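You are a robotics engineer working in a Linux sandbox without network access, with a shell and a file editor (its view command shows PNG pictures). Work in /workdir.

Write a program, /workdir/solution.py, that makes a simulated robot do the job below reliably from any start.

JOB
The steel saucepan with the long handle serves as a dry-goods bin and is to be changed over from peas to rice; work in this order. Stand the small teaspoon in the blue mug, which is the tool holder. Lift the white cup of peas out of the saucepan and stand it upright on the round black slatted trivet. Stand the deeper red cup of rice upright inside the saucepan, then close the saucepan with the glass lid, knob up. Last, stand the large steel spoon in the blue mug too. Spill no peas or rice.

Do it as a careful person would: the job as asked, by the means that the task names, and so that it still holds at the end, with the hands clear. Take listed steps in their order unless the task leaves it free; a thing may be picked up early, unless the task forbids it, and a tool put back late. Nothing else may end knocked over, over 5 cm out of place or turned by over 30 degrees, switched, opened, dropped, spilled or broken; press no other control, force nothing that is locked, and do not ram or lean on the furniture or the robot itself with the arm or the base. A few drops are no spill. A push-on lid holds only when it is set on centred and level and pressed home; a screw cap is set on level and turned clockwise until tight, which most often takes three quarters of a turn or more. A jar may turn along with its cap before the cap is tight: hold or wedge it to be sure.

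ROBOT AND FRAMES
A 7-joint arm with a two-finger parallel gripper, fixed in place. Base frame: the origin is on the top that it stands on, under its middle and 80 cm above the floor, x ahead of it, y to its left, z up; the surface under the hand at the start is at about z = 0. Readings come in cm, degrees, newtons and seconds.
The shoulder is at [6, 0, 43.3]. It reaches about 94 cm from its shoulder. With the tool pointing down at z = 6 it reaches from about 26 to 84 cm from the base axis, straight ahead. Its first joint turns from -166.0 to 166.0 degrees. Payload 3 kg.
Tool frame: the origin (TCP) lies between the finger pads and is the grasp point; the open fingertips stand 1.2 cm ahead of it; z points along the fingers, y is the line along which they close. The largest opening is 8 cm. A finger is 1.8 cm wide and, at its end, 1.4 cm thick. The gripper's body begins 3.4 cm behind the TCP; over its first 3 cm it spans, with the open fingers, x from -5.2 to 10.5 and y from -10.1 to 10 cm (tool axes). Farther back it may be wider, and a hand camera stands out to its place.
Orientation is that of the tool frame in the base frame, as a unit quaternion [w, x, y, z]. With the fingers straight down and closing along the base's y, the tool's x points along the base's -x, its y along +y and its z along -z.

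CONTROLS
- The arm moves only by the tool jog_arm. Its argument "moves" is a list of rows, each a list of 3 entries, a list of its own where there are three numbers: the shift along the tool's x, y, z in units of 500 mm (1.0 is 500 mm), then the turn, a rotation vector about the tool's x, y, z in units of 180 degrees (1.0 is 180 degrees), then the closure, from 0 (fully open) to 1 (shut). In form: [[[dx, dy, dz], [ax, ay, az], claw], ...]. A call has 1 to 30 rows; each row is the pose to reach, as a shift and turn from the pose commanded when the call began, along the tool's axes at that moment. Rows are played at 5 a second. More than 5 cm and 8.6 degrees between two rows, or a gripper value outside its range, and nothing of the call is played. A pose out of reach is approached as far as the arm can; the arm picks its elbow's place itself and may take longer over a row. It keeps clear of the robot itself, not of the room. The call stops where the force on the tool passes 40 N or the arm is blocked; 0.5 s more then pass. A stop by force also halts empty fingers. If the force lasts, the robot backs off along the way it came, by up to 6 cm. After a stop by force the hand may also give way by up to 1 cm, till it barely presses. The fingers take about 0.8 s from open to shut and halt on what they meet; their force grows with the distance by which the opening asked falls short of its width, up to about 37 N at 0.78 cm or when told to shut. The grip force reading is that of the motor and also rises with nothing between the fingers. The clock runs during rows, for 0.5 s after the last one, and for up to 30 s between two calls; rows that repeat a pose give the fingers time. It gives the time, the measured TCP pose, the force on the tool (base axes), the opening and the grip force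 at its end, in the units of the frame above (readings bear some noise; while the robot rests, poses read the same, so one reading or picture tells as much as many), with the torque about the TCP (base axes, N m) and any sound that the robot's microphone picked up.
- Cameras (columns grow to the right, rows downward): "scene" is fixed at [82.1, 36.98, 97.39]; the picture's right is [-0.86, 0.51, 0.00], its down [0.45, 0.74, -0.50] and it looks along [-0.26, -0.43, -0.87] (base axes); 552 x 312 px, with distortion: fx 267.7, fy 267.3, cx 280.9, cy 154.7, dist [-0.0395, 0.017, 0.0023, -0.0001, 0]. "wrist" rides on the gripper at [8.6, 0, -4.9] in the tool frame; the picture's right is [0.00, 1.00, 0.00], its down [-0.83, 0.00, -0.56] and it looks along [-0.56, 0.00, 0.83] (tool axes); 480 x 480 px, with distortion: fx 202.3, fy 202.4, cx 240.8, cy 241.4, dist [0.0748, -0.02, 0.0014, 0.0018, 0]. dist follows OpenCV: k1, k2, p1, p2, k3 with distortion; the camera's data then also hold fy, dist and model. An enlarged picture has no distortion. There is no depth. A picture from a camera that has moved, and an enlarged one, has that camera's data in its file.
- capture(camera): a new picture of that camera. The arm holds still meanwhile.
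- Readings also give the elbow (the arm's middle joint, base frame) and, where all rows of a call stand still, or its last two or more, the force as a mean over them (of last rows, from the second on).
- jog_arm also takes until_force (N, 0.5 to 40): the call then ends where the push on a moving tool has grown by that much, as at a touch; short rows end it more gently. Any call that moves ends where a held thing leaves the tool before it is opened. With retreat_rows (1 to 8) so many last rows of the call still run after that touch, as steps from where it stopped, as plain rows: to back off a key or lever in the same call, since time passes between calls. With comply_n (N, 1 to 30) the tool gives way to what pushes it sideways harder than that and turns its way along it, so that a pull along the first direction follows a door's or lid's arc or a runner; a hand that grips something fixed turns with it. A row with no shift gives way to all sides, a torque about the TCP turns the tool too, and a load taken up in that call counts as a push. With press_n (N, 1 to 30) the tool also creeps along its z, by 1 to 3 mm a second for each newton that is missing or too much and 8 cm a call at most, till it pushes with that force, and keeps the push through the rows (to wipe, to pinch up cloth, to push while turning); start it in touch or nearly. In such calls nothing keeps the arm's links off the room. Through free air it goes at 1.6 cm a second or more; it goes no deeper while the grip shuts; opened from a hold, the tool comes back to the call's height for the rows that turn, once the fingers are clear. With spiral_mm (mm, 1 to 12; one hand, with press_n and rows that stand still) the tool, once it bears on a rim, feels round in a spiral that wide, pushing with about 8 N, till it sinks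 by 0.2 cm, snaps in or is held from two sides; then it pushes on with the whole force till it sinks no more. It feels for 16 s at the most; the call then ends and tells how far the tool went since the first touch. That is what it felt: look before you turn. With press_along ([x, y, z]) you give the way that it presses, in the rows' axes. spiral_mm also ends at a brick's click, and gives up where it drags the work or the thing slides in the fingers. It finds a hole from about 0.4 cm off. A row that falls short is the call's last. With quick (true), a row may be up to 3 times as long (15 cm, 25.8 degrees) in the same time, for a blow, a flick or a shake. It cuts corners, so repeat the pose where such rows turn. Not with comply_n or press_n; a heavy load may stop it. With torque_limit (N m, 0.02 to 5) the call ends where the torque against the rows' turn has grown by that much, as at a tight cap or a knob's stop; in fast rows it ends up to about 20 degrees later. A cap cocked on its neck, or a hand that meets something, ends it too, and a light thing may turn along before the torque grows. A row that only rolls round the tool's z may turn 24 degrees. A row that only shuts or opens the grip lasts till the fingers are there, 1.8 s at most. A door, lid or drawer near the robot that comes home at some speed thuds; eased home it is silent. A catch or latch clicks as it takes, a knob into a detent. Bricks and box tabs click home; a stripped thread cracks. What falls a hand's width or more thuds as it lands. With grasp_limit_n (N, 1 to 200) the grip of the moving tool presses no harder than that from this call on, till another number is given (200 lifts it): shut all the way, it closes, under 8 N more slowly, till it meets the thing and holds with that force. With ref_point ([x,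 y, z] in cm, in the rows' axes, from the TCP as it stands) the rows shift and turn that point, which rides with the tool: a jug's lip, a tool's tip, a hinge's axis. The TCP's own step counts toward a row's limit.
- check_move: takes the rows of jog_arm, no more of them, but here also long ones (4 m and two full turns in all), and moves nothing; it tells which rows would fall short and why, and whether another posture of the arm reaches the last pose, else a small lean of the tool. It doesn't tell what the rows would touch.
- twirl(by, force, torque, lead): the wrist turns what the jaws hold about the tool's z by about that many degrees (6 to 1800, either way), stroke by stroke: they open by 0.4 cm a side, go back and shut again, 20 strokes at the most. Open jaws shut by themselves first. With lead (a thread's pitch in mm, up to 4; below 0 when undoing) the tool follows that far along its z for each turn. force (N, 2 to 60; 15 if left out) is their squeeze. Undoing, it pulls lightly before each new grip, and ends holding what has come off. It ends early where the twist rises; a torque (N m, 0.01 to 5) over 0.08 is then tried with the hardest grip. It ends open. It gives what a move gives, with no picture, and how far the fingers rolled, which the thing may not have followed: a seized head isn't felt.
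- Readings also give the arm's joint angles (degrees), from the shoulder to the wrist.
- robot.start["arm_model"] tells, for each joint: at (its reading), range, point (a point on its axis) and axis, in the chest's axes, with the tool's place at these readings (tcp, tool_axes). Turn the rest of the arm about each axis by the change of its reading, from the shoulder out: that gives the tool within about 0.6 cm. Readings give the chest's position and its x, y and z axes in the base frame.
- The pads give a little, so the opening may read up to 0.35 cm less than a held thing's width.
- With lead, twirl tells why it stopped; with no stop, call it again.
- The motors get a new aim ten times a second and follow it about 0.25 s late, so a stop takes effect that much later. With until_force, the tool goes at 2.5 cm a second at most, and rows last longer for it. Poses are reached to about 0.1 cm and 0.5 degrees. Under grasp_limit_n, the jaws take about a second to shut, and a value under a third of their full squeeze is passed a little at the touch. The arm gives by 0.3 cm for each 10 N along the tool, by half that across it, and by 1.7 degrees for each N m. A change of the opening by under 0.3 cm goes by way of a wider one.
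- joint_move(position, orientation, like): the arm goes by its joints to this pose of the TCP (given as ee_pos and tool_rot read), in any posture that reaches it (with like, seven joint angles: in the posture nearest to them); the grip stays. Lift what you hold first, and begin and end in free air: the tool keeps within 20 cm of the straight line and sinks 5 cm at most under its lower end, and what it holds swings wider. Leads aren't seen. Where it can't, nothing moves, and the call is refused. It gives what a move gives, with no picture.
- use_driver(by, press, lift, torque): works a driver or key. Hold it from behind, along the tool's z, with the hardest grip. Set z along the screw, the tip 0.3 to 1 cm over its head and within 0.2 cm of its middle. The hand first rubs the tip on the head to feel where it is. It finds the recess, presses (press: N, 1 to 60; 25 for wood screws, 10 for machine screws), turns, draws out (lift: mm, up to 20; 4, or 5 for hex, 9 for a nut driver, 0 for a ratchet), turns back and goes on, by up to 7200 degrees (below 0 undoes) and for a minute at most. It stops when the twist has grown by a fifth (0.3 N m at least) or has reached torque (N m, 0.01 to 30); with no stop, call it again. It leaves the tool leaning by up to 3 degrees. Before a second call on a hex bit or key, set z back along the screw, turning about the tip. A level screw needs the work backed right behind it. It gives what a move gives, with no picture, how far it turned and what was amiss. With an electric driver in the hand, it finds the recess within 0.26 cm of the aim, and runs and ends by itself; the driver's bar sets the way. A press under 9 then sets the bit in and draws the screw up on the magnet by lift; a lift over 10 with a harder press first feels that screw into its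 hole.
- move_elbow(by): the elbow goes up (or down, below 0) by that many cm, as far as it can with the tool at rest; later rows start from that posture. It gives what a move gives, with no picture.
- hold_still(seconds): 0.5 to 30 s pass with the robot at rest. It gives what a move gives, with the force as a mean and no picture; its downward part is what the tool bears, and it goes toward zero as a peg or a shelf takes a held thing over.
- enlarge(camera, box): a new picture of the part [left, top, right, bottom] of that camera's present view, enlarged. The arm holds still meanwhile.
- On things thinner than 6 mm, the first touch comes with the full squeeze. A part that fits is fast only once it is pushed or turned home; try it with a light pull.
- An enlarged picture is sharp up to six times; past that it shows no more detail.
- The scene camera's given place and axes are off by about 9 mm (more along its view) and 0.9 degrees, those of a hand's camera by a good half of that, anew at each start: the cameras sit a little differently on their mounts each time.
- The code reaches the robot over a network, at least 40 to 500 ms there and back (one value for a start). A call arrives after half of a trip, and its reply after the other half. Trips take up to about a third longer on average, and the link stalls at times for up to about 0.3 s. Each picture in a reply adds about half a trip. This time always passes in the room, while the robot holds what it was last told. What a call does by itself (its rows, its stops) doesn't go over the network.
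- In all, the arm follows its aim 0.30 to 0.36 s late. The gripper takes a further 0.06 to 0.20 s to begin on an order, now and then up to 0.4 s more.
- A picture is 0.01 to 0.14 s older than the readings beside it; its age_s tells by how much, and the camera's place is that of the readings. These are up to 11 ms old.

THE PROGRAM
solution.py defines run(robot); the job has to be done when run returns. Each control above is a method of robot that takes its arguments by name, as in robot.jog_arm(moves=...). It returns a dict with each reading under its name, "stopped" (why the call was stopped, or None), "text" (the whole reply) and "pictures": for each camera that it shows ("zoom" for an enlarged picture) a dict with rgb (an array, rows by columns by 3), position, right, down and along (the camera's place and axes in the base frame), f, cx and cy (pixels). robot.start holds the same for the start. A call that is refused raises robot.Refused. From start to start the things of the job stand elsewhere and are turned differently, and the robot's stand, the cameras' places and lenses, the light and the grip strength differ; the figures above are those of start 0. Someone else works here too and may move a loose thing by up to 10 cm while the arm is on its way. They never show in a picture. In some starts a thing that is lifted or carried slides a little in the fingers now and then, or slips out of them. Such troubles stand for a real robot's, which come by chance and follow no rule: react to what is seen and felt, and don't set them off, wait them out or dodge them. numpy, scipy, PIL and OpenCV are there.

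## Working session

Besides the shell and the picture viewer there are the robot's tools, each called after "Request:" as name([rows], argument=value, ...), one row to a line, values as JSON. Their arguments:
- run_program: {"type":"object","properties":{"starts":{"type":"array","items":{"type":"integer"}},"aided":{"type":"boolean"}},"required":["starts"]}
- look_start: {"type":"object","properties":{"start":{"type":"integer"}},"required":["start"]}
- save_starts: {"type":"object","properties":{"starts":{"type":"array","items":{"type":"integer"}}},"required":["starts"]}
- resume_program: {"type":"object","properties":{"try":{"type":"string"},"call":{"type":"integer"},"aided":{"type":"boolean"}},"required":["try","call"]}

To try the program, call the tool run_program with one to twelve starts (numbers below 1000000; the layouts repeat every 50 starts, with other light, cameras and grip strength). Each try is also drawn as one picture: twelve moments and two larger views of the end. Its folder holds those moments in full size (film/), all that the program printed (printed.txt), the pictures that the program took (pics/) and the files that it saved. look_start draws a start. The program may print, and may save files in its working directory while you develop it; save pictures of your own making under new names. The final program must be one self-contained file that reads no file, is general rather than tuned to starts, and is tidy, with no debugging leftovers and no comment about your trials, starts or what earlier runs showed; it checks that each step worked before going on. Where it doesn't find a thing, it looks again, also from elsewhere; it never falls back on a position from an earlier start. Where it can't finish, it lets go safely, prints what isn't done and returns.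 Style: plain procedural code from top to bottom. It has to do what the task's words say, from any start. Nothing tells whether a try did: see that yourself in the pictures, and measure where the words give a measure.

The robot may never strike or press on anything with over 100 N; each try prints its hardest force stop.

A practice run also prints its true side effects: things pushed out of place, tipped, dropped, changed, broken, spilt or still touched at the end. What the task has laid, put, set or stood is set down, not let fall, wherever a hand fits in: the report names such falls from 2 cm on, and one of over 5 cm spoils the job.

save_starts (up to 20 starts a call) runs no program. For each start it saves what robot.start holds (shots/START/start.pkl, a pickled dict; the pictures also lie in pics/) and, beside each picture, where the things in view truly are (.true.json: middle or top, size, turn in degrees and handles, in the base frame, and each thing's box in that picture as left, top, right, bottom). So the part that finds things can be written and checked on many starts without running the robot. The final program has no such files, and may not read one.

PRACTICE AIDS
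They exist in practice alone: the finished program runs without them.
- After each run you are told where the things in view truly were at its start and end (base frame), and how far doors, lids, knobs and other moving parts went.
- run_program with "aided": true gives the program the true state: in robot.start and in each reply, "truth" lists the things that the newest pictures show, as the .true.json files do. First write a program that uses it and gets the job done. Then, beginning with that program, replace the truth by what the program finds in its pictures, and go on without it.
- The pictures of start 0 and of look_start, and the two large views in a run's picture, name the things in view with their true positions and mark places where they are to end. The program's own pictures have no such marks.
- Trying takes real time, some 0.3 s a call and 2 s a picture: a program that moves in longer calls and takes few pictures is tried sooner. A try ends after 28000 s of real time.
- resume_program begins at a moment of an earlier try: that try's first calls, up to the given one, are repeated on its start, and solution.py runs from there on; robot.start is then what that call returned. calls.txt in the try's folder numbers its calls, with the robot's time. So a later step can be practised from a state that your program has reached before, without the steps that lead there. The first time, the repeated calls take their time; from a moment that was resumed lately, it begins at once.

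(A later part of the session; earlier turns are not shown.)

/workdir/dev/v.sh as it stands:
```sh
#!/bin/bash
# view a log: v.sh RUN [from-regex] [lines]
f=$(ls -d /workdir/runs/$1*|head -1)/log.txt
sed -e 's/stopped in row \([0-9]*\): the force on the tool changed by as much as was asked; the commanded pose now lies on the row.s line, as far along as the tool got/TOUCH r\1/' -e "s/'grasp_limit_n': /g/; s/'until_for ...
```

```bash
cd /workdir; cat dev/parts/3_arm.py dev/parts/4_find.py
```

```text
# ---------------------------------------------------------------- the arm and the room it needs

SHOULDER = np.array([6.0, 0.0, 43.3])
ARM_LENGTH, HAND_LENGTH, WRIST_OFFSET, SIDE_PIECE = 71.9, 20.7, 8.8, 8.5
FINGERTIP, HALF_PAD = 1.2, 0.9
FULL_GRIP = 200
FINGERS_TOGETHER = 0.2
GENTLY = dict(step=1.2, turn=4)    # the pace for a filled cup
BASE_PLATE = np.array([(-20, -13, 0), (14.8, 21.7, 10.2)])    # two corners of the robot's own mounting plate

# The hand as balls in the tool frame: x, y, z, radius.
HAND = np.array([(x, y, -3.4, 0) for x in np.linspace(-3.1, 3.1, 5) for y in np.linspace(-10.1, 10.1, 9)]
                + [(x, y, -9.3, 1.2) for x in (-3.1, 3.1) for y in np.linspace(-10.1, 10.1, 9)]
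                + [(x, y, z, 0) for x in (-5.2, 7, 10.5) for y in (-4, 0, 4) for z in (-3.4, -9)]
                + [(0, 0, z, 5.5) for z in (-13, -18, -24)])


def outward(place):
    return bearing(place[:3] - SHOULDER)


def distance(place):
    return span(place[:3] - SHOULDER)


def wrist_yaw(yaw, place):
    """The same yaw, counted from the middle of the range that the wrist has at that place."""
    return outward(place) + 45 + wrap(yaw - outward(place) - 45)


def wrist_places(tool, swivels):
    """The wrist, and the side piece of the forearm beside it, when swivelled about the hand from nearest to the shoulder."""
    along = axes(tool)[:, 2]
    top = tool[:3] - HAND_LENGTH * along
    left = np.cross(SHOULDER - top, along)
    left = turning(np.outer(swivels, along), 1.0) @ left / np.linalg.norm(left)
    wrists = top + WRIST_OFFSET * np.cross(along, left)
    return wrists, wrists - SIDE_PIECE * left


def slack(tool):
    """How much farther the arm could stretch than a pose needs."""
    return ARM_LENGTH - np.linalg.norm(wrist_places(tool, [0])[0] - SHOULDER)


def in_reach(*poses, spare=0.4, wrist_turn=158):
    return all(slack(tool) > spare and abs(tool[3] - outward(tool) - 45) < wrist_turn for tool in poses)


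def obstacles(job, without=()):
    """The cylinders of all things that stand or lie about."""
    rows = [np.c_[placed(BULK[name][:, :3], spot), BULK[name][:, 3]]
            for name, spot in job.spots.items() if name not in without and name != job.held]
    if job.in_mug and "mug" not in without:
        rows.append([[*job.spots["mug"][:2], 20 * SPOON_SCALE[job.in_mug[-1]], 5.5]])
    return np.vstack(rows)


def gap(balls, cylinders):
    beside = np.maximum(span(balls[:, None] - cylinders) - cylinders[:, 3], 0)
    above = np.maximum(balls[:, None, 2] - cylinders[:, 2], 0)
    return np.min(np.hypot(beside, above) - balls[:, 3:])


def plate_gap(balls):
    return np.min(np.linalg.norm(balls[:, :3] - np.clip(balls[:, :3], *BASE_PLATE), axis=1) - balls[:, 3])


def free_room(balls, cylinders):
    """How near balls come to the cylinders, the counter or the robot's plate."""
    return min(gap(balls, cylinders), np.min(balls[:, 2] - balls[:, 3]), plate_gap(balls))


def carried(balls, tool):
    return np.c_[tool[:3] + balls[:, :3] @ axes(tool).T, balls[:, 3]]


def forearm(tool):
    """Wrist and forearm as balls, in every posture that the arm may choose for a pose."""
    wrists, sides = wrist_places(tool, np.arange(-100, 101, 20))
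    stretch = np.linalg.norm(wrists - SHOULDER, axis=1)
    possible = stretch < max(ARM_LENGTH, stretch.min() + 0.8)
    ends = np.vstack([wrists[possible], sides[possible]])
    return np.c_[np.vstack([ends, ends + 0.15 * (SHOULDER - ends)]), np.full(2 * len(ends), 5.2)]


def clearance(job, poses, opening=0.0, touching=()):
    """How near hand, wrist and forearm come to anything at these poses. The fingers may meet what touching names."""
    everything, untouched = obstacles(job), obstacles(job, touching)
    fingers = np.array([(0, side * (opening / 2 + out), z, 1) for side in (-1, 1) for out, z in ((0.6, 0.2), (1.4, -2.4))])
    least = np.inf
    for tool in poses:
        body = np.vstack([carried(HAND, tool), forearm(tool)])
        least = min(least, free_room(body, everything), gap(carried(fingers, tool), untouched))
    return least


def between(start, stops, step, turn):
    """Poses from start through the stops, no farther apart than step and turn."""
    path = []
    for stop in stops:
        change = stop - start
        count = max(np.linalg.norm(change[:3]) / step, (abs(change[3]) + np.hypot(*change[4:])) / turn, 0.5)
        path += list(np.linspace(start, stop, int(np.ceil(count - 1e-6)) + 1)[1:])
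        start = stop
    return path


def as_rows(job, path):
    """Poses as rows of a call; the rotation vectors run on past half a turn without a jump."""
    frame, rows, last = axes(job.tool), [], np.zeros(3)
    for tool in path:
        turn = Rotation.from_matrix(frame.T @ axes(tool)).as_rotvec() / np.pi
        last = min(turn, turn * (1 - 2 / max(np.linalg.norm(turn), 1e-6)), key=lambda way: np.linalg.norm(way - last))
        rows.append([((tool[:3] - job.tool[:3]) @ frame / 50).tolist(), last.tolist(), 1 - job.opening / 8])
    return rows


def note(job, reply, yaw_near):
    w, x, y, z = reply["tool_rot"]
    job.reply = reply
    job.tool = pose_with_axes(reply["ee_pos"], Rotation.from_quat([x, y, z, w]).as_matrix(), yaw_near)


def jog(job, *stops, step=3.8, turn=7.5, rest=1, **options):
    """Move through the poses; False if a force or the arm's reach ended the move."""
    path = list(stops) or [job.tool]
    while path:
        path = between(job.tool, path, step, turn)
        part, path = path[:20], path[20:]
        note(job, job.robot.jog_arm(moves=as_rows(job, part + part[-1:] * (0 if path else rest)), **options), part[-1][3])
        if job.held and (not holds(job) or "left the tool" in str(job.reply["stopped"])):
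            lost, job.held = job.held, None
            raise Trouble(f"the {lost} slipped out of the fingers")
        if job.reply["stopped"] or "out of reach" in job.reply["text"]:
            return False
    return True


def go(job, *stops, **options):
    if not jog(job, *stops, **options):
        raise Trouble(f"the arm was held up ({job.reply['stopped'] or 'out of reach'})")


def touch(job, stop, force, step=0.15):
    """Feel towards a pose; True if something was met on the way."""
    return not jog(job, stop, step=step, until_force=force) and bool(job.reply["stopped"])


def grip(job, force=FULL_GRIP):
    job.opening = 0.0
    jog(job, rest=3, grasp_limit_n=force)


def holds(job):
    least, most = GRIP_WIDTHS[job.held]
    return least < job.reply["grip_width"] < most


def release(job, opening):
    job.held, job.load, job.opening = None, None, opening
    jog(job, rest=3, grasp_limit_n=FULL_GRIP)


def withdraw(job, shift):
    """Take the fingers out of a narrow place, then open them and rise."""
    jog(job, shifted(job.tool, shift), step=1)
    job.opening = 8.0
    jog(job, shifted(job.tool, 8 * UP))


def route(job, goal):
    """The lowest way up, across and down to a pose on which the hand and what it holds stay clear."""
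    lowest = max(job.tool[2], goal[2])
    for height in np.arange(lowest, max(lowest, 40) + 1, 3):
        first, last = (shifted(tool, (height - tool[2]) * UP) for tool in (job.tool, goal))
        stops = [shifted(tool, min(0, slack(tool) - 1) * unit(outward(tool))) for tool in [first] + between(first, [last], 15, 30)]
        across = stops[:1] + between(stops[0], stops[1:], 3, 12)
        least = clearance(job, across, 8)
        if job.held:
            least = min(least, free_room(np.vstack([carried(job.load, tool) for tool in across]), obstacles(job)))
        if least > 2:
            break
    return stops + [goal]


def arm_can(job, stops):
    """Ask the robot whether its joints allow the way through these poses."""
    reply = job.robot.check_move(moves=as_rows(job, between(job.tool, stops, 25, 40)[:30]))
    return "every row is in reach" in reply["text"]


def travel(job, goal):
    if np.linalg.norm(goal[:3] - job.tool[:3]) < 2 and np.abs(goal[3:] - job.tool[3:]).max() < 8:
        go(job, goal)
    else:
        go(job, *route(job, goal), **(GENTLY if job.held in CUP_WALLS else {}))
        note(job, job.robot.move_elbow(by=30), goal[3])


def straighten_arm(job):
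    """Near its base the arm may fold up or wind its shoulder round; unwind it high over the counter."""
    joints = job.reply["joint angles"]
    if not job.held and (max(abs(joints[2]), abs(joints[4])) > 50 or joints[3] > 168):
        jog(job, shifted(job.tool, max(0, 40 - job.tool[2]) * UP + max(0, 42 - distance(job.tool)) * unit(outward(job.tool))))
        home = pose(50 * unit(job.edge[3] - 90) + 42 * UP, job.edge[3] - 45)
        x, y, z, w = Rotation.from_matrix(axes(home)).as_quat().tolist()
        like = [job.edge[3] - 90, 10, 0, 110, 0, 60, -45]
        note(job, job.robot.joint_move(position=home[:3].tolist(), orientation=[w, x, y, z], like=like), home[3])


def choose(job, plans):
    """Of (cost, poses), the poses of the cheapest that the arm can travel to and follow; None if there is none."""
    for _, poses in sorted(plans, key=lambda plan: plan[0])[:25]:
        if arm_can(job, route(job, poses[0]) + poses[1:]):
            return poses
    return None


def effort(job, tool):
    """A cost for a pose: leaning the hand, and turning it from where it is."""
    return np.hypot(*tool[4:]) / 20 + abs(tool[3] - job.tool[3]) / 300


# ---------------------------------------------------------------- finding things

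SEEN = 0.42     # the agreement from which a thing counts as found

# Distance from the base, bearing, height, yaw and lean (camera up) of the poses that overlook the counter.
OVERLOOKS = [(58, 18, 42, -90, 12), (48, 15, 43, 0, 14), (50, -10, 43, 0, 14),
             (62, -8, 42, 90, 15), (52, 0, 42, 180, 25), (74, 8, 38, 180, 42)]


def snapshot(job):
    return read_view(job.robot.capture(camera="wrist")["pictures"]["wrist"], job.mount)


def look(job):
    """A view of the hand camera, without the parts that the fingers or a held cup hide."""
    view = snapshot(job)
    finger = np.array([(x, job.reply["grip_width"] / 2 + y, z, 0) for x in (-1.1, 1.1)
                       for y, z in ((-0.1, 1.3), (1.6, 1.3), (-0.1, -3), (3, -3))])
    for balls in [finger, finger * [1, -1, 1, 1]] + ([job.load] if job.held in CUP_WALLS else []):
        blank_out(view, view.layers, carried(balls, job.tool)[:, :3])
    return view


def overlook(job, heading, stations):
    views = []
    for radius, side, height, yaw, lean in stations:
        jog(job, pose(radius * unit(heading + side) + height * UP, heading + side + yaw, -lean))
        views.append(look(job))
    return views


def coloured_spot(views, name, around):
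    grid = level_grid(around, 55, 4.5)
    share = colour_share(views, name, grid)
    return np.r_[grid[np.unravel_index(share.argmax(), share.shape)][:2], 0, 0]


def taken_by_others(job, name):
    """The places where other things would mislead the search for this one."""
    alike = {"lid": ["trivet"], "trivet": ["lid"], "pea cup": ["rice cup", "mug"], "rice cup": ["mug"]}
    others = ["lid", "trivet", "saucepan", *SPOON_SCALE] if name in SPOON_SCALE else alike.get(name, [])
    return [(placed(cylinder[None, :3], job.spots[other])[0], cylinder[3] + 0.3)
            for other in others if other not in (name, job.held) and other in job.spots for cylinder in BULK[other]]


def counter_edge(views, spots):
    """The counter's front edge, which runs past the trivet and the lid: a point on it and the bearing across it."""
    middle = (spots["trivet"][:3] + spots["lid"][:3]) / 2
    across = bearing(spots["lid"] - spots["trivet"]) + 90
    if unit(across) @ (middle - spots["saucepan"][:3]) < 0:
        across += 180
    line = np.linspace([0, -35, 0], [0, 35, 0], 60)
    (offset, across), score = climb(
        views, lambda trials: [placed(line, np.c_[middle + trials[:, :1] * unit(trials[:, 1]), trials[:, 1]])],
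        [14, across], (0.35, 0.6), 34)
    return np.r_[middle + offset * unit(across), across], score


def handle_bearing(views, mug):
    """The way that the mug's handle points."""
    trials = np.array([[*mug[:3], yaw] for yaw in range(0, 360, 4)])
    body = placed(np.vstack([ring(4.4, 0), ring(4.4, 9.5)]), mug)
    blue = [sample(blank_out(view, view.colours.copy(), body), pixels(view, placed(MUG_HANDLE, trials))) for view in views]
    return trials[np.mean(blue, (0, 2))[:, COLOUR_CHANNEL["mug"]].argmax(), 3]


def depth(job, places):
    """How far places lie in from the counter's front edge."""
    return (job.edge[:3] - places[..., :3]) @ unit(job.edge[3])


def read_survey(job, views, middle):
    """Find all things and the hand camera's true mount; returns the names of what stayed doubtful."""
    job.spots = spots = {name: coloured_spot(views, name, middle) for name in COLOUR_CHANNEL}
    spots["saucepan"] = spots["pea cup"].copy()
    spots["pea cup"][2] = PAN_FLOOR
    job.mount = calibrate(views, spots, job.mount, 18)
    first = search(views, "trivet", middle, 60)[0]
    second = search(views, "trivet", middle, 60, [(first, 10)])[0]
    slats = [np.linalg.norm(edges_from_above(views, level_grid(spot, 5, TRIVET_TOP)).mean((0, 1))) for spot in (first, second)]
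    spots["trivet"], spots["lid"] = (first, second) if slats[0] > slats[1] else (second, first)
    job.mount = calibrate(views, spots, job.mount, 7)
    spots["mug"][3] = handle_bearing(views, spots["mug"])
    scores = {name: max(refine([view], name, spot)[1] for view in views) for name, spot in spots.items()}
    job.edge, scores["counter's edge"] = counter_edge(views, spots)
    for name in SPOON_SCALE:
        spots[name], scores[name] = search(views, name, middle, 42, taken_by_others(job, name))
    return [name for name, score in scores.items() if score < 0.9 * SEEN]


def survey(job):
    scene = job.robot.start["pictures"]["scene"]
    watched = scene["position"] - scene["along"] * scene["position"][2] / scene["along"][2]
    go(job, shifted(job.tool, (43 - job.tool[2]) * UP))
    views = overlook(job, bearing(watched) - 10, OVERLOOKS[1:2])
    heading = bearing(coloured_spot(views + [read_view(scene, np.zeros(6))], "pea cup", watched)) + 10
    for swing in (0, 14, -14):
        doubtful = read_survey(job, overlook(job, heading + swing, OVERLOOKS), np.r_[65 * unit(heading), 0])
        if not doubtful:
            return
    raise Trouble("not found: " + ", ".join(doubtful))


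def viewpoints(job, place, away):
    """Plans for poses that have a place in the middle of the picture, best from a side other than those in away."""
    plans = []
    for yaw, lean, far in product(range(-90, 181, 45), (-40, -20, 0, 20), (30, 40, 52)):
        tool = pose(place, outward(place) + yaw, lean)
        tool[:3] -= axes(tool) @ ([8.6, 0, -4.9] + far * np.array([-0.45, 0, 0.89]))
        if tool[2] > 20 and distance(tool) > 32 and depth(job, tool) < 42 and in_reach(tool, spare=2):
            near = sum(max(0, 25 - np.linalg.norm(tool[:3] - other[:3])) for other in away)
            plans.append((far / 10 + abs(lean + 25) / 25 + near / 4 + abs(tool[3] - job.tool[3]) / 300, [tool]))
    return plans


def sight(job, views, name, half, feet):
    """Search the views for a thing with its foot at one of those heights, and note where it is."""
    around = job.spots[name]
    fits = [search(views, name, np.r_[around[:2], foot, around[3]], half, taken_by_others(job, name)) for foot in feet]
    spot, score = max(fits, key=lambda fit: fit[1])
    if score > SEEN:
        job.spots[name] = spot
    return score > SEEN


def locate(job, name):
    """Find a thing near where it was last seen; failing that, look from elsewhere and farther around."""
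    if not sight(job, [look(job)], name, 12, job.spots[name][2:3]):
        look_around_for(job, name)


def look_around_for(job, name):
    feet = {"lid": (0, LID_SEAT), "pea cup": (0, TRIVET_TOP), "rice cup": (0, PAN_FLOOR)}.get(name, (0,))
    stood, views = [job.tool], []
    for half in (20, 30, 45, 45):
        straighten_arm(job)
        poses = choose(job, viewpoints(job, job.spots[name][:3], stood))
        if poses:
            travel(job, poses[0])
            stood.append(job.tool)
            views.append(look(job))
            if sight(job, views[-1:], name, half, feet) or sight(job, views, name, half, feet):
                return
    raise Trouble(f"the {name} is not to be seen")


def check_unmoved(job, name):
    """A last look from close by, before the hand acts on where a thing was seen."""
    views, spot = [look(job)], job.spots[name]
    found, score = search(views, name, spot, 11, taken_by_others(job, name))
    if span(found - spot) > 1 and score > max(SEEN, refine(views, name, spot)[1]) + 0.1:
        job.spots[name] = found
        raise Trouble(f"the {name} has moved")


def line_up(job, name, planner, *details):
    """Go to the first pose of a plan, look at the thing from there and plan anew, until the thing stays where it was seen."""
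    for _ in range(4):
        poses, before = planner(job, *details), job.spots[name]
        if poses is None:
            look_around_for(job, name)
            break
        travel(job, poses[0])
        locate(job, name)
        change = job.spots[name] - before
        nudged = [(0, [shifted(tool, change[:3]) for tool in poses])] if np.all(abs(change) < (0.25, 0.25, 0.1, 1.5)) else []
        poses = span(change) < 1.5 and (planner(job, *details) or choose(job, nudged))
        if poses:
            travel(job, poses[0])
            return poses
    raise Trouble(f"the hand finds no way to the {name}")
```

```bash
cd /workdir; cat dev/parts/5_skills.py
```

```text
# ---------------------------------------------------------------- cups and lid: take and set down

HOVER = 10 * UP


def lower(job, goal):
    """Go down into a narrow place, and stop at anything that is in the way."""
    if not jog(job, goal, step=1.5, until_force=5) and job.tool[2] > goal[2] + 0.5:
        raise Trouble("something is in the hand's way")


def front_bias(job, tool):
    """A cost for a hand that reaches in behind the things, where the stove and the kitchen's other things stand."""
    return depth(job, carried(HAND, tool)).max() / 10


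def plan_cup_pinch(job, name):
    radius, height, slope = CUP_WALLS[name]
    plans = []
    for side, flip in product(job.edge[3] + np.arange(-60, 61, 15), (-1, 1)):
        place = job.spots[name][:3] + radius * unit(side) + height * UP
        tool = pose(place, wrist_yaw(side + 90 * flip, place), 0, slope * flip)
        if in_reach(tool):
            room = clearance(job, [tool], 2.2, [name, "saucepan"] if name == "pea cup" else [name])
            towards_lid = -unit(tool[3]) @ unit(bearing(job.spots["lid"] - job.spots["trivet"]))
            if room > 0.2:
                plans.append((front_bias(job, tool) - min(room, 2) - towards_lid, [shifted(tool, HOVER), tool]))
    return choose(job, plans)


def plan_knob_grasp(job):
    place = job.spots["lid"][:3] + KNOB_HEIGHT * UP
    plans = []
    for yaw, lean in product(outward(place) + np.arange(-90, 181, 30), (0, 12, 22, 30, 36, 42)):
        tool = pose(place, yaw, -lean)
        if in_reach(tool) and clearance(job, [tool], 7, ["lid"]) > 0.6:
            plans.append((effort(job, tool), [shifted(tool, HOVER), tool]))
    return choose(job, plans)


def take(job, name, poses, opening):
    """Close on a cup or on the lid at the last of the poses, and lift it a little."""
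    job.opening = opening
    go(job, poses[0], rest=3, grasp_limit_n=FULL_GRIP)
    lower(job, poses[-1])
    check_unmoved(job, name)
    grip(job)
    top, radius = BULK[name][0, 2:]
    hull = placed(np.vstack([ring(radius, 0, 24), ring(radius, top, 24)]), job.spots[name])
    across = axes(job.tool)[:, 0]    # the fingers centre the thing only along the line on which they close
    job.held, job.grasp = name, (shifted(poses[-1], across * (across @ (job.tool - poses[-1])[:3])), job.spots[name])
    job.load = np.c_[(hull - poses[-1][:3]) @ axes(poses[-1]), np.zeros(len(hull))]
    go(job, shifted(job.tool, 2 * UP), step=0.5)


def standing_place(job, support):
    """The place nearest to the middle of the support where the held thing is clear of the robot's plate."""
    for far, way in product(np.arange(0, 5.1, 0.25), range(0, 360, 15)):
        place = job.spots[support][:3] + far * unit(way)
        if plate_gap(np.array([[*place, BULK[job.held][0, 3]]])) > 0.6:
            return place
    raise Trouble(f"there is no room on the {support}")


def plan_set_down(job, support, height, above):
    """Poses that stand the held thing, as level as it was taken, at that height on the support."""
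    grasp, spot = job.grasp
    foot, plans = standing_place(job, support) + height * UP, []
    for swing in range(-180, 180, 15):
        place = foot + turning(UP, swing) @ (grasp[:3] - spot[:3])
        tool = pose(place, wrist_yaw(grasp[3] + swing, place), *grasp[4:])
        room = clearance(job, [tool], job.reply["grip_width"] + 2, [support, "rice cup"]) if in_reach(tool) else 0
        if room > 0.2:
            cost = effort(job, tool) + front_bias(job, tool) / 3 - min(room, 2) + max(0, 30 - span(place)) / 5
            plans.append((cost, [shifted(tool, above * UP), tool]))
    return choose(job, plans)


def set_down(job, support, height, above, opening):
    name = job.held
    _, goal = line_up(job, support, plan_set_down, support, height, above)
    lower(job, shifted(goal, 1.5 * UP))
    check_unmoved(job, support)
    if not touch(job, shifted(goal, -1.2 * UP), 4):
        raise Trouble(f"the {support} is not under the {name}")
    job.spots[name] = np.r_[standing_place(job, support)[:2], height, 0]
    release(job, opening)
    withdraw(job, 4 * UP)


def stands_on(job, name, support, height, within):
    return span(job.spots[name] - job.spots[support]) < within and job.spots[name][2] == height


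def move_cup(job, name, support, height, above):
    if job.held != name:
        take(job, name, line_up(job, name, plan_cup_pinch, name), 2.2)
    set_down(job, support, height, above, 2.0)
    locate(job, name)
    if not stands_on(job, name, support, height, 5.5):
        raise Trouble(f"the {name} does not stand squarely on the {support}")


# ---------------------------------------------------------------- sliding things along the counter

LEANS = (25, 18, 34, 40, 45)    # of a hand that reaches out with its fingertips


def fingertip_pose(point, yaw, lean):
    """The pose, camera up by the lean, in which the lowest edge of the fingertips is at a point."""
    tool = pose(point, yaw, -lean)
    return shifted(tool, -axes(tool) @ [-HALF_PAD * np.sign(lean), 0, FINGERTIP])


def level(job, stops):
    """The same poses at the tool's present height."""
    return [shifted(stop, (job.tool[2] - stop[2]) * UP) for stop in stops]


def drag(job, name, force, planner, *details):
    """Press the shut fingertips onto a thing and slide it."""
    hover, start, end = line_up(job, name, planner, *details)
    job.opening = FINGERS_TOGETHER
    go(job, hover, rest=3, grasp_limit_n=FULL_GRIP)
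    lower(job, shifted(start, 1.5 * UP))
    check_unmoved(job, name)
    if touch(job, shifted(start, -1.0 * UP), 2):
        press = dict(press_n=force, press_along=(-UP @ axes(job.tool)).tolist())
        jog(job, rest=5, **press)
        jog(job, *level(job, [end]), step=0.6, turn=2.5, rest=2, **press)
        job.spots[name] = job.spots[name] + np.r_[(end - start)[:2] / 2, 0, 0]
    withdraw(job, 3 * UP)
    locate(job, name)


def plan_lid_drag(job):
    lid = job.spots["lid"]
    plans = []
    for aside, lean, goal in product((0, -15, 15, -30, 30), (30, 36, 42), (81, 83, 84.5)):
        pull = outward(lid) + 180 + aside
        shift = (distance(lid) - goal) / np.cos(np.radians(aside)) * unit(pull)
        start = fingertip_pose(lid[:3] + 8.45 * unit(pull) + 1.15 * UP, wrist_yaw(pull - aside / 2, lid), lean)
        slide = between(start, [shifted(start, shift)], 2, 8)
        rims = np.array([(*(lid[:3] + tool[:3] - start[:3]), 9) for tool in slide])
        if distance(lid) > goal and in_reach(start) and 7 < depth(job, rims[-1]) < 18.5:
            room = clearance(job, [start] + slide, 0, ["lid"])
            crowded = max(0, 0.5 - gap(rims, obstacles(job, ["lid"])))
            if room > 0.3:
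                cost = abs(aside) / 15 + lean / 12 + goal / 3 + 3 * crowded
                plans.append((cost, [shifted(start, HOVER), start, slide[-1]]))
    return choose(job, plans)


# ---------------------------------------------------------------- spoons

BOWL_MIDDLE = 15.7    # from the end of the large spoon's handle
LIGHT_PINCH = {"teaspoon": 3.5, "large spoon": 5.0}    # the force up to which a spoon swings between the pads
PRESS_POINTS = np.array([(6.2, 0, 1.4), (-6.5, 0, 0.3), (-2, 0, 1.0)])    # on the large spoon: bowl, handle, neck

# A hold on a spoon: the sides of the hand that the bowl may be on (1: the camera's), how far from the handle's end it
# is pinched, the angle to which it is raised, and how high over the counter the fingertips close.
Hold = namedtuple("Hold", "sides pinch angle height", defaults=(0, 0))
HOLDS_FOR_MUG = {"teaspoon": Hold((-1, 1), 3.2, 58), "large spoon": Hold((-1, 1), 4.2, 58)}


def pivot_of(pinch):
    """The pads bear on the widest part of a spoon that is between them: how far that is from the handle's end."""
    return np.where(pinch > 10, np.clip(BOWL_MIDDLE, pinch - HALF_PAD, pinch + HALF_PAD), pinch - HALF_PAD)


def section(name, pinch):
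    """The width of a lying spoon, and the height of its edges, where the pads bear on it."""
    length, half, top = SPOON_SIDE.T * SPOON_SCALE[name]
    length = length - length[0]
    return 1.95 * np.interp(pivot_of(pinch), length, half), np.interp(pivot_of(pinch), length, top) - 0.1


def pinch_plans(job, name, spot, hold, margin=0.0):
    place = placed(np.array([[hold.pinch - 9.5 * SPOON_SCALE[name], 0, FINGERTIP]]), spot)[0]
    plans = []
    for rank, side in enumerate(hold.sides):
        tool = pose(place, wrist_yaw(spot[3] + 90 + 90 * side, place))
        swung = [pose(place, tool[3] + way * 8 * margin) for way in (-1, 1)]
        if in_reach(*swung, spare=0.4 + margin) and depth(job, place) > 1.5 + margin:
            room = clearance(job, [tool], section(name, hold.pinch)[0] + 1.2, [name])
            if room > 0.5 + margin / 2:
                plans.append((rank - min(room, 3) / 2, [shifted(tool, HOVER), tool]))
    return plans


def plan_pinch(job, name, hold):
    return choose(job, pinch_plans(job, name, job.spots[name], hold))


def spoon_room(job, name, spot, without=()):
    """How near a spoon lying at that spot comes to other things, and to the two edges of the free strip of the counter."""
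    balls = np.c_[placed(BULK[name][:, :3] * [1, 1, 0], spot), BULK[name][:, 3]]
    inward = depth(job, balls)
    return np.array([gap(balls, obstacles(job, [name, *without])), inward.min() - 1, 25 - inward.max()])


def slid(spot, point, slide):
    """A spot or a pose after a turn about a point and a shift; the slide is [x, y, z, turn]."""
    return np.r_[point + slide[:3] + turning(UP, slide[3]) @ (spot[:3] - point), spot[3] + slide[3], spot[4:]]


def apart(spot, other):
    """A measure for the shift and the turn between two spots."""
    return span(spot - other) + abs(wrap(spot[3] - other[3])) / 2


def spots_around(spot):
    return [spot + np.r_[turning(UP, outward(spot)) @ [ahead, left, 0], turn]
            for ahead, left, turn in product(range(-26, 15, 2), range(-14, 15, 2), range(-90, 91, 30))]


def plan_slide(job, name, goals):
    """Poses that slide a spoon to the first of those spots that it can be slid to."""
    spot, presses = job.spots[name], PRESS_POINTS * SPOON_SCALE[name]
    least = np.minimum(0.6, spoon_room(job, name, spot) - 0.2)
    points, starts = placed(presses, spot), []
    for point in points:
        tools = [fingertip_pose(point, wrist_yaw(spot[3] + yaw, point), lean)
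                 for yaw, lean in product(range(0, 360, 15), (0, -18, *LEANS))]
        starts.append([tool for tool in tools if depth(job, point) > 0.8 and in_reach(tool) and clearance(job, [tool], 0, [name]) > 0.4])
    for goal in goals:
        for point, target, tools in zip(points, placed(presses, goal), starts):
            slide, plans = np.r_[target - point, wrap(goal[3] - spot[3])], []
            if tools and all(all(spoon_room(job, name, slid(spot, point, part * slide)) > least) for part in np.linspace(1, 0.1, 10)):
                for start in tools:
                    end = slid(start, point, slide)
                    if in_reach(end, spare=0.2) and clearance(job, [end], 0, [name]) > 0.4:
                        room = clearance(job, between(start, [end], 3, 15), 0, [name])
                        askew = abs(np.sin(np.radians(start[3] - spot[3])))
                        plans += [(effort(job, start) + askew - min(room, 2), [shifted(start, HOVER), start, end])] * bool(room > 0.4)
            poses = choose(job, plans)
            if poses:
                return poses
    return None


def plan_slide_to_pinch(job, name):
    """The shortest slide that brings a spoon to where its handle can be pinched."""
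    spots = sorted(spots_around(job.spots[name]), key=lambda spot: apart(spot, job.spots[name]))
    return plan_slide(job, name, (spot for margin, spot in product((1.5, 0.5), spots[1:])
                                  if min(spoon_room(job, name, spot)) > margin / 2 and pinch_plans(job, name, spot, HOLDS_FOR_MUG[name], margin)))


def held_points(job, points, hinges):
    """Points of the held spoon in the tool frame. A hinge is its angle from level, the place of the pinch and its skew."""
    angle, pinch, skew = np.moveaxis(np.asarray(hinges, float)[..., None, :], -1, 0)
    along = points[:, 0] + 9.5 * SPOON_SCALE[job.held] - pivot_of(pinch)
    height = section(job.held, pinch)[1]
    above = points[:, 2] - height
    cos, sin = np.cos(np.radians(angle)), np.sin(np.radians(angle))
    return np.stack([job.side * (along * cos + above * sin + pivot_of(pinch) - pinch), points[:, 1] + along * np.radians(skew),
                     FINGERTIP - height + along * sin - above * cos], -1)


def hanging_depth(job, hinges):
    """How far the held spoon reaches ahead of the tool's origin."""
    return held_points(job, OUTLINES[job.held][0], hinges)[..., 2].max(-1)


def set_hinge(job, hinge):
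    job.hinge = np.array(hinge, float)
    job.load = np.c_[held_points(job, BULK[job.held][:, :3] * [1, 1, 0.5], hinge), BULK[job.held][:, 3]]


def measure_hinge(job):
    """See how the handle sits in the fingers, and note it if that is clearly not as it was."""
    hinges = np.array(list(product(np.arange(30, 100, 0.7), np.arange(1, 5.5, 0.15), np.arange(-1.5, 1.6, 0.5))))
    scores = agreement([snapshot(job)], [job.tool[:3] + held_points(job, OUTLINES[job.held][0], hinges) @ axes(job.tool).T])
    unchanged = np.all(abs(hinges - job.hinge)[:, :2] < (4, 0.5), 1)
    if scores.max() > max(0.15, scores[unchanged].max()) + 0.07:
        set_hinge(job, hinges[scores.argmax()])


def pinch_lightly(job, name, hold, low):
    """Press a spoon flat, then close on its edges so lightly that it can swing in the fingers."""
    width = section(name, hold.pinch)[0]
    touch(job, low, 3)
    go(job, shifted(job.tool, 0.6 * UP), step=0.2)
    job.opening = width + 1.2
    jog(job, rest=2)
    touch(job, shifted(low, -0.6 * UP), 2)
    down = job.tool[2] < low[2] + 0.4
    if hold.height:
        go(job, shifted(job.tool, hold.height * UP))
    for tried in range(12 if down else 0):
        job.opening = width
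        jog(job, rest=3)
        force = job.reply["finger_force"]
        if 1.2 - tried / 30 < force < LIGHT_PINCH[name] + tried / 6:
            return
        job.opening, width = width + 1, width + (min(force - 2.6, 5) / 80 if force > 0.6 else -0.05)
        jog(job, rest=2)
    release(job, width + 1.2)
    raise Trouble(f"the fingers get no hold on the {name}")


def take_spoon(job, name, hold):
    """Pinch the handle, raise it with the bowl left on the counter, and hold the spoon fast at that angle."""
    for _ in range(4):
        if plan_pinch(job, name, hold):
            break
        if plan_pinch(job, name, HOLDS_FOR_MUG[name]):
            take_spoon(job, name, HOLDS_FOR_MUG[name])
            lay_down(job, hold)
        else:
            drag(job, name, 4, plan_slide_to_pinch, name)
    hover, low = line_up(job, name, plan_pinch, name, hold)
    job.opening = FINGERS_TOGETHER
    go(job, hover, rest=3, grasp_limit_n=FULL_GRIP)
    lower(job, shifted(low, (section(name, hold.pinch)[1] + 1) * UP))
    check_unmoved(job, name)
    pinch_lightly(job, name, hold, low)
    job.held, job.side = name, 1 if abs(wrap(low[3] - job.spots[name][3])) > 90 else -1
    set_hinge(job, [hold.angle, hold.pinch, 0])
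    go(job, shifted(job.tool, (hanging_depth(job, job.hinge) - FINGERTIP) * UP), step=0.8, rest=3)
    job.opening = FINGERS_TOGETHER    # from so narrow an opening the gripper takes no notice of an order to shut
    jog(job, rest=3)
    go(job, shifted(job.tool, 2 * UP))


def plan_lay_down(job, hold):
    """Poses that lay the held spoon on a free spot, clear of the lid's way, where it can be taken with that hold."""
    name, lean = job.held, job.hinge[0] - np.clip(job.hinge[0], -50, 50)
    plans = []
    for far, inward, turn in product(range(46, 76, 3), (7, 11, 15, 19), range(0, 360, 30)):
        place = SHOULDER * [1, 1, 0] + far * unit(job.edge[3] - 90)
        spot = np.r_[place + (depth(job, place) - inward) * unit(job.edge[3]), job.edge[3] + turn]
        room = min(*spoon_room(job, name, spot), 72 - distance(placed(SPOON_SIDE * SPOON_SCALE[name], spot)).max())
        if room < 1 or not pinch_plans(job, name, spot, hold, 1.5):
            continue
        for cost, (_, low) in pinch_plans(job, name, spot, Hold((job.side,), job.hinge[1]), 0.5):
            start = pose(low, low[3], -job.side * lean)
            start[2] -= np.min(held_points(job, OUTLINES[name][0], job.hinge) @ axes(start)[2]) + low[2]
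            plans.append((cost - min(room, 4) + effort(job, start), [shifted(start, 3 * UP), start, low]))
    return choose(job, plans)


def lay_down(job, hold):
    name, poses = job.held, plan_lay_down(job, hold)
    if poses is None:
        raise Trouble(f"there is no room to lay the {name} down")
    above, start, low = poses
    travel(job, above)
    touch(job, start, 4, 0.5)
    grip(job, 1)
    yaw = low[3] + 90 + 90 * job.side
    job.held, job.spots[name] = None, np.r_[low[:2] + (9.5 * SPOON_SCALE[name] - job.hinge[1]) * unit(yaw)[:2], 0, yaw]
    jog(job, shifted(low, 0.4 * UP), step=0.8, turn=3, until_force=10)
    release(job, job.reply["grip_width"] + 1.2)
    withdraw(job, 3 * UP)
    locate(job, name)


def plan_into_mug(job):
    """Poses to see the mug from and to lower the held spoon into it, with its handle leaning back a little."""
    mug = job.spots["mug"]
    tip = held_points(job, SPOON_SIDE[-1:] * SPOON_SCALE[job.held], job.hinge)[0]
    slant = np.degrees(np.arctan2(job.side * tip[0], tip[2] - FINGERTIP))
    plans = []
    for swing, tilt in product(range(-90, 91, 15), (4, 8, 12, 16, 20)):
        heading = outward(mug) + swing
        tool = pose(mug, wrist_yaw(heading + 90 - 90 * job.side, mug), job.side * (slant + tilt))
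        ahead = 1.0 if job.in_mug else tilt / 7 - 2
        aside = 0.7 * np.sin(2.1 * job.attempt) * len(job.in_mug)
        tool[:3] += ahead * unit(heading) + aside * unit(heading + 90) + MUG_FLOOR * UP - axes(tool) @ tip
        if in_reach(tool, shifted(tool, -1.5 * UP)) and clearance(job, [tool], 3, ["mug"]) > 0.5:
            above = shifted(tool, (11 + 5 * len(job.in_mug)) * UP)
            plans.append((abs(swing) / 30 + abs(tilt - 7) / 4, [shifted(above, -8 * (job.side > 0) * unit(heading)), above, tool]))
    return choose(job, plans)


def stand_spoon(job, name):
    if job.held and (job.attempt % 3 == 2 or not plan_into_mug(job)):
        lay_down(job, HOLDS_FOR_MUG[name])
    if not job.held:
        take_spoon(job, name, HOLDS_FOR_MUG[name])
    line_up(job, "mug", plan_into_mug)
    measure_hinge(job)
    poses = plan_into_mug(job)
    if poses is None:
        raise Trouble("the hand finds no way to the mug")
    go(job, poses[1])
    if not touch(job, shifted(poses[2], -1.5 * UP), 2, 0.4) or job.tool[2] > poses[2][2] + 1.5:
        go(job, shifted(job.tool, (poses[1][2] - job.tool[2]) * UP), step=1.5)
        raise Trouble(f"the {name} does not go down onto the mug's floor")
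    check_unmoved(job, "mug")
    release(job, 3.0)
    withdraw(job, -4 * axes(job.tool)[:, 2])
    job.spots[name], score = search([look(job)], name, job.spots["mug"], 16, taken_by_others(job, name))
    if score > SEEN + 0.13:
        raise Trouble(f"the {name} has fallen beside the mug")
    job.in_mug.append(name)
    del job.spots[name]
```

```bash
cd /workdir; cat dev/parts/7_run.py; cat dev/log.py; dev/v.sh 062_start27 plan_stroke 60 260
```

```text
# ---------------------------------------------------------------- the job

TRIES = 14


def close_saucepan(job):
    if job.held != "lid":
        fetch_lid(job)
        take(job, "lid", line_up(job, "lid", plan_knob_grasp), 7.0)
    set_down(job, "saucepan", LID_SEAT, 5, 7.0)
    locate(job, "lid")
    if not stands_on(job, "lid", "saucepan", LID_SEAT, 0.7):
        raise Trouble("the lid does not sit squarely on the saucepan")


def fetch_lid(job):
    """Bring the lid to where the hand reaches its knob."""
    for _ in range(6):
        if distance(job.spots["lid"]) > 90 and not plan_lid_drag(job):
            walk_lid(job)
        if plan_knob_grasp(job):
            return
        drag(job, "lid", 10, plan_lid_drag)


def back_off(job):
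    if job.tool[2] < 30:
        jog(job, shifted(job.tool, 6 * UP), step=1.5)
    if not job.held:
        job.opening = 8.0
        jog(job, shifted(job.tool, (6 if job.tool[2] < 20 else 0) * UP), grasp_limit_n=FULL_GRIP)


def let_go(job):
    """Put down what the hand holds, and take the hand clear."""
    back_off(job)
    if job.held in SPOON_SCALE:
        lay_down(job, HOLDS_FOR_MUG[job.held])
    elif job.held:
        travel(job, shifted(job.grasp[0], 3 * UP))
        touch(job, shifted(job.grasp[0], -1.2 * UP), 4)
        release(job, job.reply["grip_width"] + 2)
        withdraw(job, 4 * UP)


def carry_out(job, step, *details):
    """Try a step until it has worked; False if it never does."""
    for job.attempt in range(TRIES):
        try:
            if job.attempt:
                back_off(job)
            if job.spots:
                straighten_arm(job)
            step(job, *details)
            return True
        except (Trouble, job.robot.Refused) as trouble:
            print(f"Trouble: {trouble}.")
    return False


def run(robot):
    job = SimpleNamespace(robot=robot, mount=np.zeros(6), spots={}, in_mug=[], held=None, load=None, opening=8.0)
    joints = robot.start["joint angles"]
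    note(job, robot.start, joints[0] + joints[2] - joints[6])
    steps = [("looking over the counter", survey),
             ("teaspoon into the mug", stand_spoon, "teaspoon"),
             ("pea cup onto the trivet", move_cup, "pea cup", "trivet", TRIVET_TOP, 5),
             ("rice cup into the saucepan", move_cup, "rice cup", "saucepan", PAN_FLOOR, 11),
             ("lid onto the saucepan", close_saucepan),
             ("large spoon into the mug", stand_spoon, "large spoon")]
    while steps and carry_out(job, *steps[0][1:]):
        steps.pop(0)
    if steps:
        carry_out(job, let_go)
        print(f"Not done: {', '.join(step[0] for step in steps)}.")


# ======== development wrapper (not part of the final program)
import sys as _sys, time as _time, json as _json
_LOG = open("log.txt", "w"); _J = open("joints.txt", "w"); _T = {}; _N = [0]
def L(*a):
    print(*a, file=_LOG, flush=True)
def _r(v, n=1): return np.round(np.asarray(v, float), n).tolist()
class _Spy:
    def __init__(s, robot): s._r = robot; s.start = robot.start; s.Refused = robot.Refused
    def __getattr__(s, name):
        f = getattr(s._r, name)
        def call(**k):
            r = f(**k); _N[0] += 1
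            fr = _sys._getframe(1); chain = []
            while fr and len(chain) < 5: chain.append(fr.f_code.co_name); fr = fr.f_back
            chain = [c for c in chain if c not in ('jog', 'go', 'carry_out', '_run', 'run', 'w')]
            if name == 'check_move':
                if "every row is in reach" not in r['text']: L(_N[0], 'check', chain[2:3], r['text'][:170].replace('\n', ' '))
                return r
            ch = []
            if 'joint angles' in r and name != 'capture': print(_json.dumps([_N[0], '<'.join(chain[:2]), r['ee_pos'], r['tool_rot'], r['joint angles'], r['elbow']]), file=_J, flush=True)
            for t in r.get('truth', []):
                if t['name'] in ('teaspoon', 'spoon', 'mug', 'cup of peas', 'cup of rice', 'saucepan', 'saucepan lid', 'trivet'):
                    v = (t['centre'], t['yaw'], t['tilt'])
                    o = _T.get(t['name'])
                    if o is None or np.abs(np.subtract(o[0], v[0])).max() > .15 or abs(o[2] - v[2]) > 1: ch.append(f"{t['name']}{v}".replace(' ', '')); _T[t['name']] = v
            if name == 'jog_arm':
                L(_N[0], '<'.join(chain[:2]), {a: b for a, b in k.items() if a not in ('moves', 'press_along')} or '', _r(r['ee_pos'], 2), 'F', _r(r['contact_force']), 'w', r['grip_width'], ('f%.1f' % r['finger_force'] if 0.4 < r['finger_force'] < 30 else ''), ('J%s' % np.round(r['joint angles']).astype(int).tolist() if 'travel' in chain[:1] and abs(r['joint angles'][2]) > 45 else ''), r['stopped'] or '', 'OOR' if 'out of reach' in r['text'] else '', [l for l in r['text'].split('\n') if 'sound' in l or 'heard' in l] or '', *ch)
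            else: L(_N[0], name, *ch)
            return r
        return call
def TRUE(name): return _T.get(name)
def _wrap(name, show):
    f = globals()[name]
    def w(*a, **k):
        t = _time.time(); r = f(*a, **k); L('   *', name, show(a, r), '%.1fs' % (_time.time() - t)); return r
    globals()[name] = w
_wrap('search', lambda a, r: (a[1], _r(r[0], 2), round(float(r[1]), 2)))
_wrap('read_survey', lambda a, r: (r, _r(a[0].mount, 2), _r(a[0].edge)))
_wrap('climb', lambda a, r: 0) if 0 else 0
_wrap('measure_hinge', lambda a, r: _r(a[0].hinge, 2))
_wrap('plan_stroke', lambda a, r: r and a[0].stroke)
for _n in [n for n in list(globals()) if n.startswith('plan_') and n != 'plan_stroke']:
    _wrap(_n, lambda a, r: r and [_r(p) for p in r[1:]] if isinstance(r, list) else r)
_run = run
def run(robot):
    _run(_Spy(robot))
 * plan_stroke (15,-15,-12,4,34,array([116.4, 5.3, 0. ])) 1.7s
 * plan_slide [[73.7,-0.0,2.9,165.6,-34.0,0.0],[90.1,3.9,2.9,154.7,-34.0,0.0]] 2.2s
 * plan_slide_to_wait [[73.7,-0.0,2.9,165.6,-34.0,0.0],[90.1,3.9,2.9,154.7,-34.0,0.0]] 2.3s
166 travel<line_up [74.83,-4.53,20.88] F [0.3,0.1,-0.5] w 7.98 
167 travel<line_up [74.03,-0.08,12.95] F [0.4,0.2,0.3] w 7.98 
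168 move_elbow
 * search ('large spoon',[79.68,0.02,0.0,180.18],0.72) 1.6s
 * plan_slide [[73.6,-0.0,2.9,165.2,-34.0,0.0],[90.1,3.9,2.9,154.7,-34.0,0.0]] 1.9s
 * plan_slide_to_wait [[73.6,-0.0,2.9,165.2,-34.0,0.0],[90.1,3.9,2.9,154.7,-34.0,0.0]] 2.0s
171 travel<line_up [73.52,-0.04,12.9] F [0.3,-0.3,0.4] w 7.98 
172 drag<walk_lid {g200} [73.54,0.04,12.78] F [0.3,0.3,0.3] w 0.17 
173 lower<drag {u5} [73.37,-0.17,4.34] F [-0.2,0.0,-0.8] w 0.17 
 * search ('large spoon',[79.61,-0.03,0.0,180.38],0.75) 2.0s
175 touch<drag {u2} [73.47,-0.08,2.44] F [0.6,0.4,0.1] w 0.14 TOUCH r15 
176 drag<walk_lid {p4} [73.5,-0.06,2.4] F [-0.4,-0.1,3.8] w 0.14 
177 drag<walk_lid {p4} [84.96,2.58,2.36] F [-1.8,0.6,4.6] w 0.15 spoon([91.1,1.8,0.9],172.0,1)
178 drag<walk_lid {p4} [89.94,3.87,2.36] F [-2.0,-0.7,4.8] w 0.15 OOR spoon([96.1,2.8,0.9],169.0,0)
179 withdraw<drag [90.0,3.92,5.44] F [-0.2,-0.7,0.1] w 0.15 
180 withdraw<drag [89.97,4.0,13.29] F [0.4,0.7,0.3] w 7.96 
 * search ('large spoon',[96.0,2.87,0.0,169.88],0.71) 1.7s
182 travel<watch [89.57,3.95,16.44] F [0.4,-0.4,-0.3] w 7.96 
183 move_elbow
 * search ('lid',[116.58,3.2,0.0,0.0],0.73) 0.1s
 * search ('large spoon',[96.0,2.84,0.0,169.7],0.71) 1.8s
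185 travel<make_stroke [84.44,5.2,4.82] F [0.2,-0.8,0.6] w 0.27 
186 move_elbow
187 lower<make_stroke {u5} [84.16,4.7,1.85] F [0.2,-0.7,-0.3] w 0.27 
188 make_stroke<walk_lid {u8} [88.55,4.26,1.91] F [-0.5,-0.4,0.3] w 0.27 spoon([99.2,2.1,0.9],166.0,3)
189 make_stroke<walk_lid [90.4,3.85,3.56] F [0.3,-0.4,1.0] w 0.27 
190 touch<make_stroke {u3} [90.34,3.87,2.97] F [-0.8,0.6,1.3] w 0.27 TOUCH r6 
191 make_stroke<walk_lid [90.32,3.8,2.57] F [-0.9,-0.1,1.5] w 0.27 spoon([99.1,2.0,2.2],165.0,11)
192 make_stroke<walk_lid [89.53,3.22,2.5] F [0.6,-0.3,-0.6] w 0.27 spoon([99.3,3.1,1.4],175.0,6)
193 make_stroke<walk_lid [89.52,3.27,2.91] F [-0.9,0.4,0.1] w 0.27 spoon([99.3,3.1,1.4],175.0,4)
194 make_stroke<walk_lid [84.15,2.61,2.97] F [0.5,-0.5,-0.3] w 0.27 
195 make_stroke<walk_lid [84.06,2.55,4.15] F [0.2,-0.3,-0.1] w 0.27 
196 travel<watch [86.54,2.9,16.62] F [-0.2,-0.2,-0.1] w 0.27 
197 move_elbow
 * search ('lid',[116.5,3.13,0.0,0.0],0.72) 0.1s
 * search ('large spoon',[99.13,3.15,0.0,175.8],0.65) 1.7s
 * plan_knob_grasp None 0.0s
 * plan_stroke (25,-15,-15,0,45,array([115.9, 5.1, 0. ])) 1.3s
 * plan_slide None 0.2s
 * plan_slide_to_wait None 0.3s
200 travel<look_around_for [84.03,2.67,41.08] F [-0.9,-0.2,-0.1] w 0.27 
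201 move_elbow
 * search ('large spoon',[99.48,3.22,0.0,176.38],0.6) 2.8s
203 back_off {g200} [84.04,2.67,41.06] F [0.7,1.1,-0.5] w 7.97 
 * plan_lid_drag None 0.0s
 * plan_knob_grasp None 0.0s
 * plan_stroke (25,-15,-15,0,45,array([115.9, 5.1, 0. ])) 1.0s
 * plan_slide None 0.1s
 * plan_slide_to_wait None 0.2s
205 travel<look_around_for [89.96,11.92,29.65] F [-0.8,-0.1,-0.2] w 7.97 
206 move_elbow
 * search ('large spoon',[99.2,3.12,0.0,174.68],0.63) 2.6s
208 back_off [90.15,11.91,35.69] F [0.2,-0.2,0.2] w 7.97 
209 back_off {g200} [90.15,11.91,35.67] F [-0.2,0.1,0.0] w 7.97 
 * plan_lid_drag None 0.0s
 * plan_knob_grasp None 0.0s
 * plan_stroke (25,-15,-15,0,45,array([115.9, 5.1, 0. ])) 1.1s
```

```bash
cd /workdir; dev/v.sh 062_start28 plan_stroke 75 230 | grep -v -E 'plan_slide|move_elbow'; grep -o 'saucepanlid([^)]*)' runs/062_start2[78]/log.txt | head
```

```text
 * plan_stroke (10,-15,-18,-2,40,array([116.2, 4. , 0. ])) 2.8s
127 travel<line_up [73.56,-10.25,19.82] F [0.0,0.1,-0.1] w 7.99 
128 travel<line_up [73.58,-3.02,19.9] F [0.7,-0.4,0.0] w 7.99 
129 travel<line_up [73.72,-0.16,12.67] F [-0.4,0.0,-0.1] w 7.99 
 * search ('large spoon',[79.68,-0.03,0.0,180.2],0.74) 1.7s
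133 travel<line_up [73.52,0.1,13.02] F [0.3,0.0,0.3] w 7.99 
135 drag<walk_lid {g200} [73.36,-0.07,12.94] F [0.5,0.3,0.3] w 0.13 
136 lower<drag {u5} [73.4,0.03,4.44] F [-0.4,1.1,-0.5] w 0.13 
 * search ('large spoon',[79.61,-0.03,0.0,180.38],0.77) 1.8s
138 touch<drag {u2} [73.51,-0.08,2.39] F [-0.4,0.1,0.7] w 0.11 TOUCH r16 
139 drag<walk_lid {p4} [73.53,-0.07,2.35] F [-0.9,0.0,4.0] w 0.11 
140 drag<walk_lid {p4} [84.74,3.83,2.36] F [-1.2,0.9,3.5] w 0.1 spoon([90.8,2.6,0.9],168.0,0)
141 drag<walk_lid {p4} [89.77,5.62,2.34] F [-1.9,0.0,5.0] w 0.09 OOR spoon([95.7,3.8,0.9],163.0,1)
142 withdraw<drag [89.72,5.56,5.13] F [-0.1,0.0,-0.1] w 0.11 
143 withdraw<drag [89.69,5.52,13.23] F [0.5,0.8,-0.1] w 8.0 
 * search ('large spoon',[95.59,3.93,0.0,163.07],0.72) 1.8s
145 travel<watch [89.46,5.9,16.4] F [0.0,0.8,0.8] w 8.0 
 * search ('lid',[116.14,1.84,0.0,0.0],0.78) 0.1s
 * search ('large spoon',[95.59,3.93,0.0,163.07],0.74) 2.0s
148 travel<make_stroke [84.18,7.37,4.86] F [-1.0,-0.8,0.4] w 0.11 
150 lower<make_stroke {u5} [84.27,7.37,1.82] F [0.2,-1.3,-0.3] w 0.11 
151 make_stroke<walk_lid {u8} [88.5,6.04,1.94] F [-0.2,-0.7,0.5] w 0.11 spoon([98.4,2.1,1.1],157.0,4)
152 make_stroke<walk_lid [90.11,5.5,3.43] F [-0.1,0.4,0.5] w 0.11 spoon([98.5,2.1,0.9],157.0,0)
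153 touch<make_stroke {u3} [89.98,5.69,2.45] F [-1.2,0.2,0.9] w 0.11 spoon([98.2,2.3,2.9],157.0,16)
154 make_stroke<walk_lid [89.91,5.73,3.59] F [-0.8,0.8,-0.4] w 0.11 spoon([98.5,2.3,0.9],157.0,4)
155 travel<watch [92.57,4.84,16.47] F [0.8,-0.1,0.0] w 0.11 
 * search ('lid',[116.12,1.82,0.0,0.0],0.78) 0.1s
 * search ('large spoon',[98.35,2.38,0.0,156.94],0.75) 2.0s
 * plan_knob_grasp None 0.0s
 * plan_stroke (25,-15,-18,-3,45,array([115.5, 3.8, 0. ])) 2.2s
159 travel<look_around_for [83.25,1.88,41.1] F [-0.5,-0.2,-0.1] w 0.11 
 * search ('large spoon',[98.48,2.45,0.0,157.12],0.7) 3.6s
162 back_off {g200} [83.25,1.81,41.1] F [0.0,0.3,-0.3] w 8.01 
 * plan_lid_drag None 0.0s
 * plan_knob_grasp None 0.0s
 * plan_stroke (25,-15,-18,-3,45,array([115.5, 3.8, 0. ])) 2.7s
164 travel<look_around_for [89.43,11.12,29.74] F [0.4,-0.5,0.0] w 8.01 
 * search ('large spoon',[98.45,2.45,0.0,156.75],0.76) 2.4s
167 back_off [89.39,11.06,35.77] F [0.4,-0.4,0.3] w 8.01 
168 back_off {g200} [89.38,11.06,35.75] F [0.3,0.2,-0.3] w 8.01 
 * plan_lid_drag None 0.0s
 * plan_knob_grasp None 0.0s
 * plan_stroke (25,-15,-18,-3,45,array([115.5, 3.8, 0. ])) 2.0s
170 travel<look_around_for [85.16,-10.3,35.85] F [0.1,0.0,0.2] w 8.01 
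171 travel<look_around_for [85.07,-11.48,25.46] F [-0.3,-0.1,-0.9] w 8.01 
 * search ('large spoon',[98.55,2.38,0.0,157.62],0.75) 2.3s
174 back_off [85.16,-11.69,31.54] F [-0.7,0.6,-0.3] w 8.01 
175 back_off {g200} [85.17,-11.67,31.53] F [0.2,-0.5,-0.4] w 8.01 
 * plan_lid_drag None 0.0s
 * plan_knob_grasp None 0.0s
 * plan_stroke (25,-15,-18,-3,45,array([115.5, 3.8, 0. ])) 1.3s
177 travel<look_around_for [89.23,9.87,31.65] F [0.1,0.7,-0.5] w 8.01 
178 travel<look_around_for [89.47,10.99,29.57] F [0.2,-0.3,0.0] w 8.01 
 * search ('large spoon',[98.43,2.45,0.0,156.93],0.75) 2.0s
runs/062_start27/log.txt:saucepanlid([116.6,3.2,2.9],62.0,0)
runs/062_start28/log.txt:saucepanlid([116.2,1.8,2.9],3.0,0)
```

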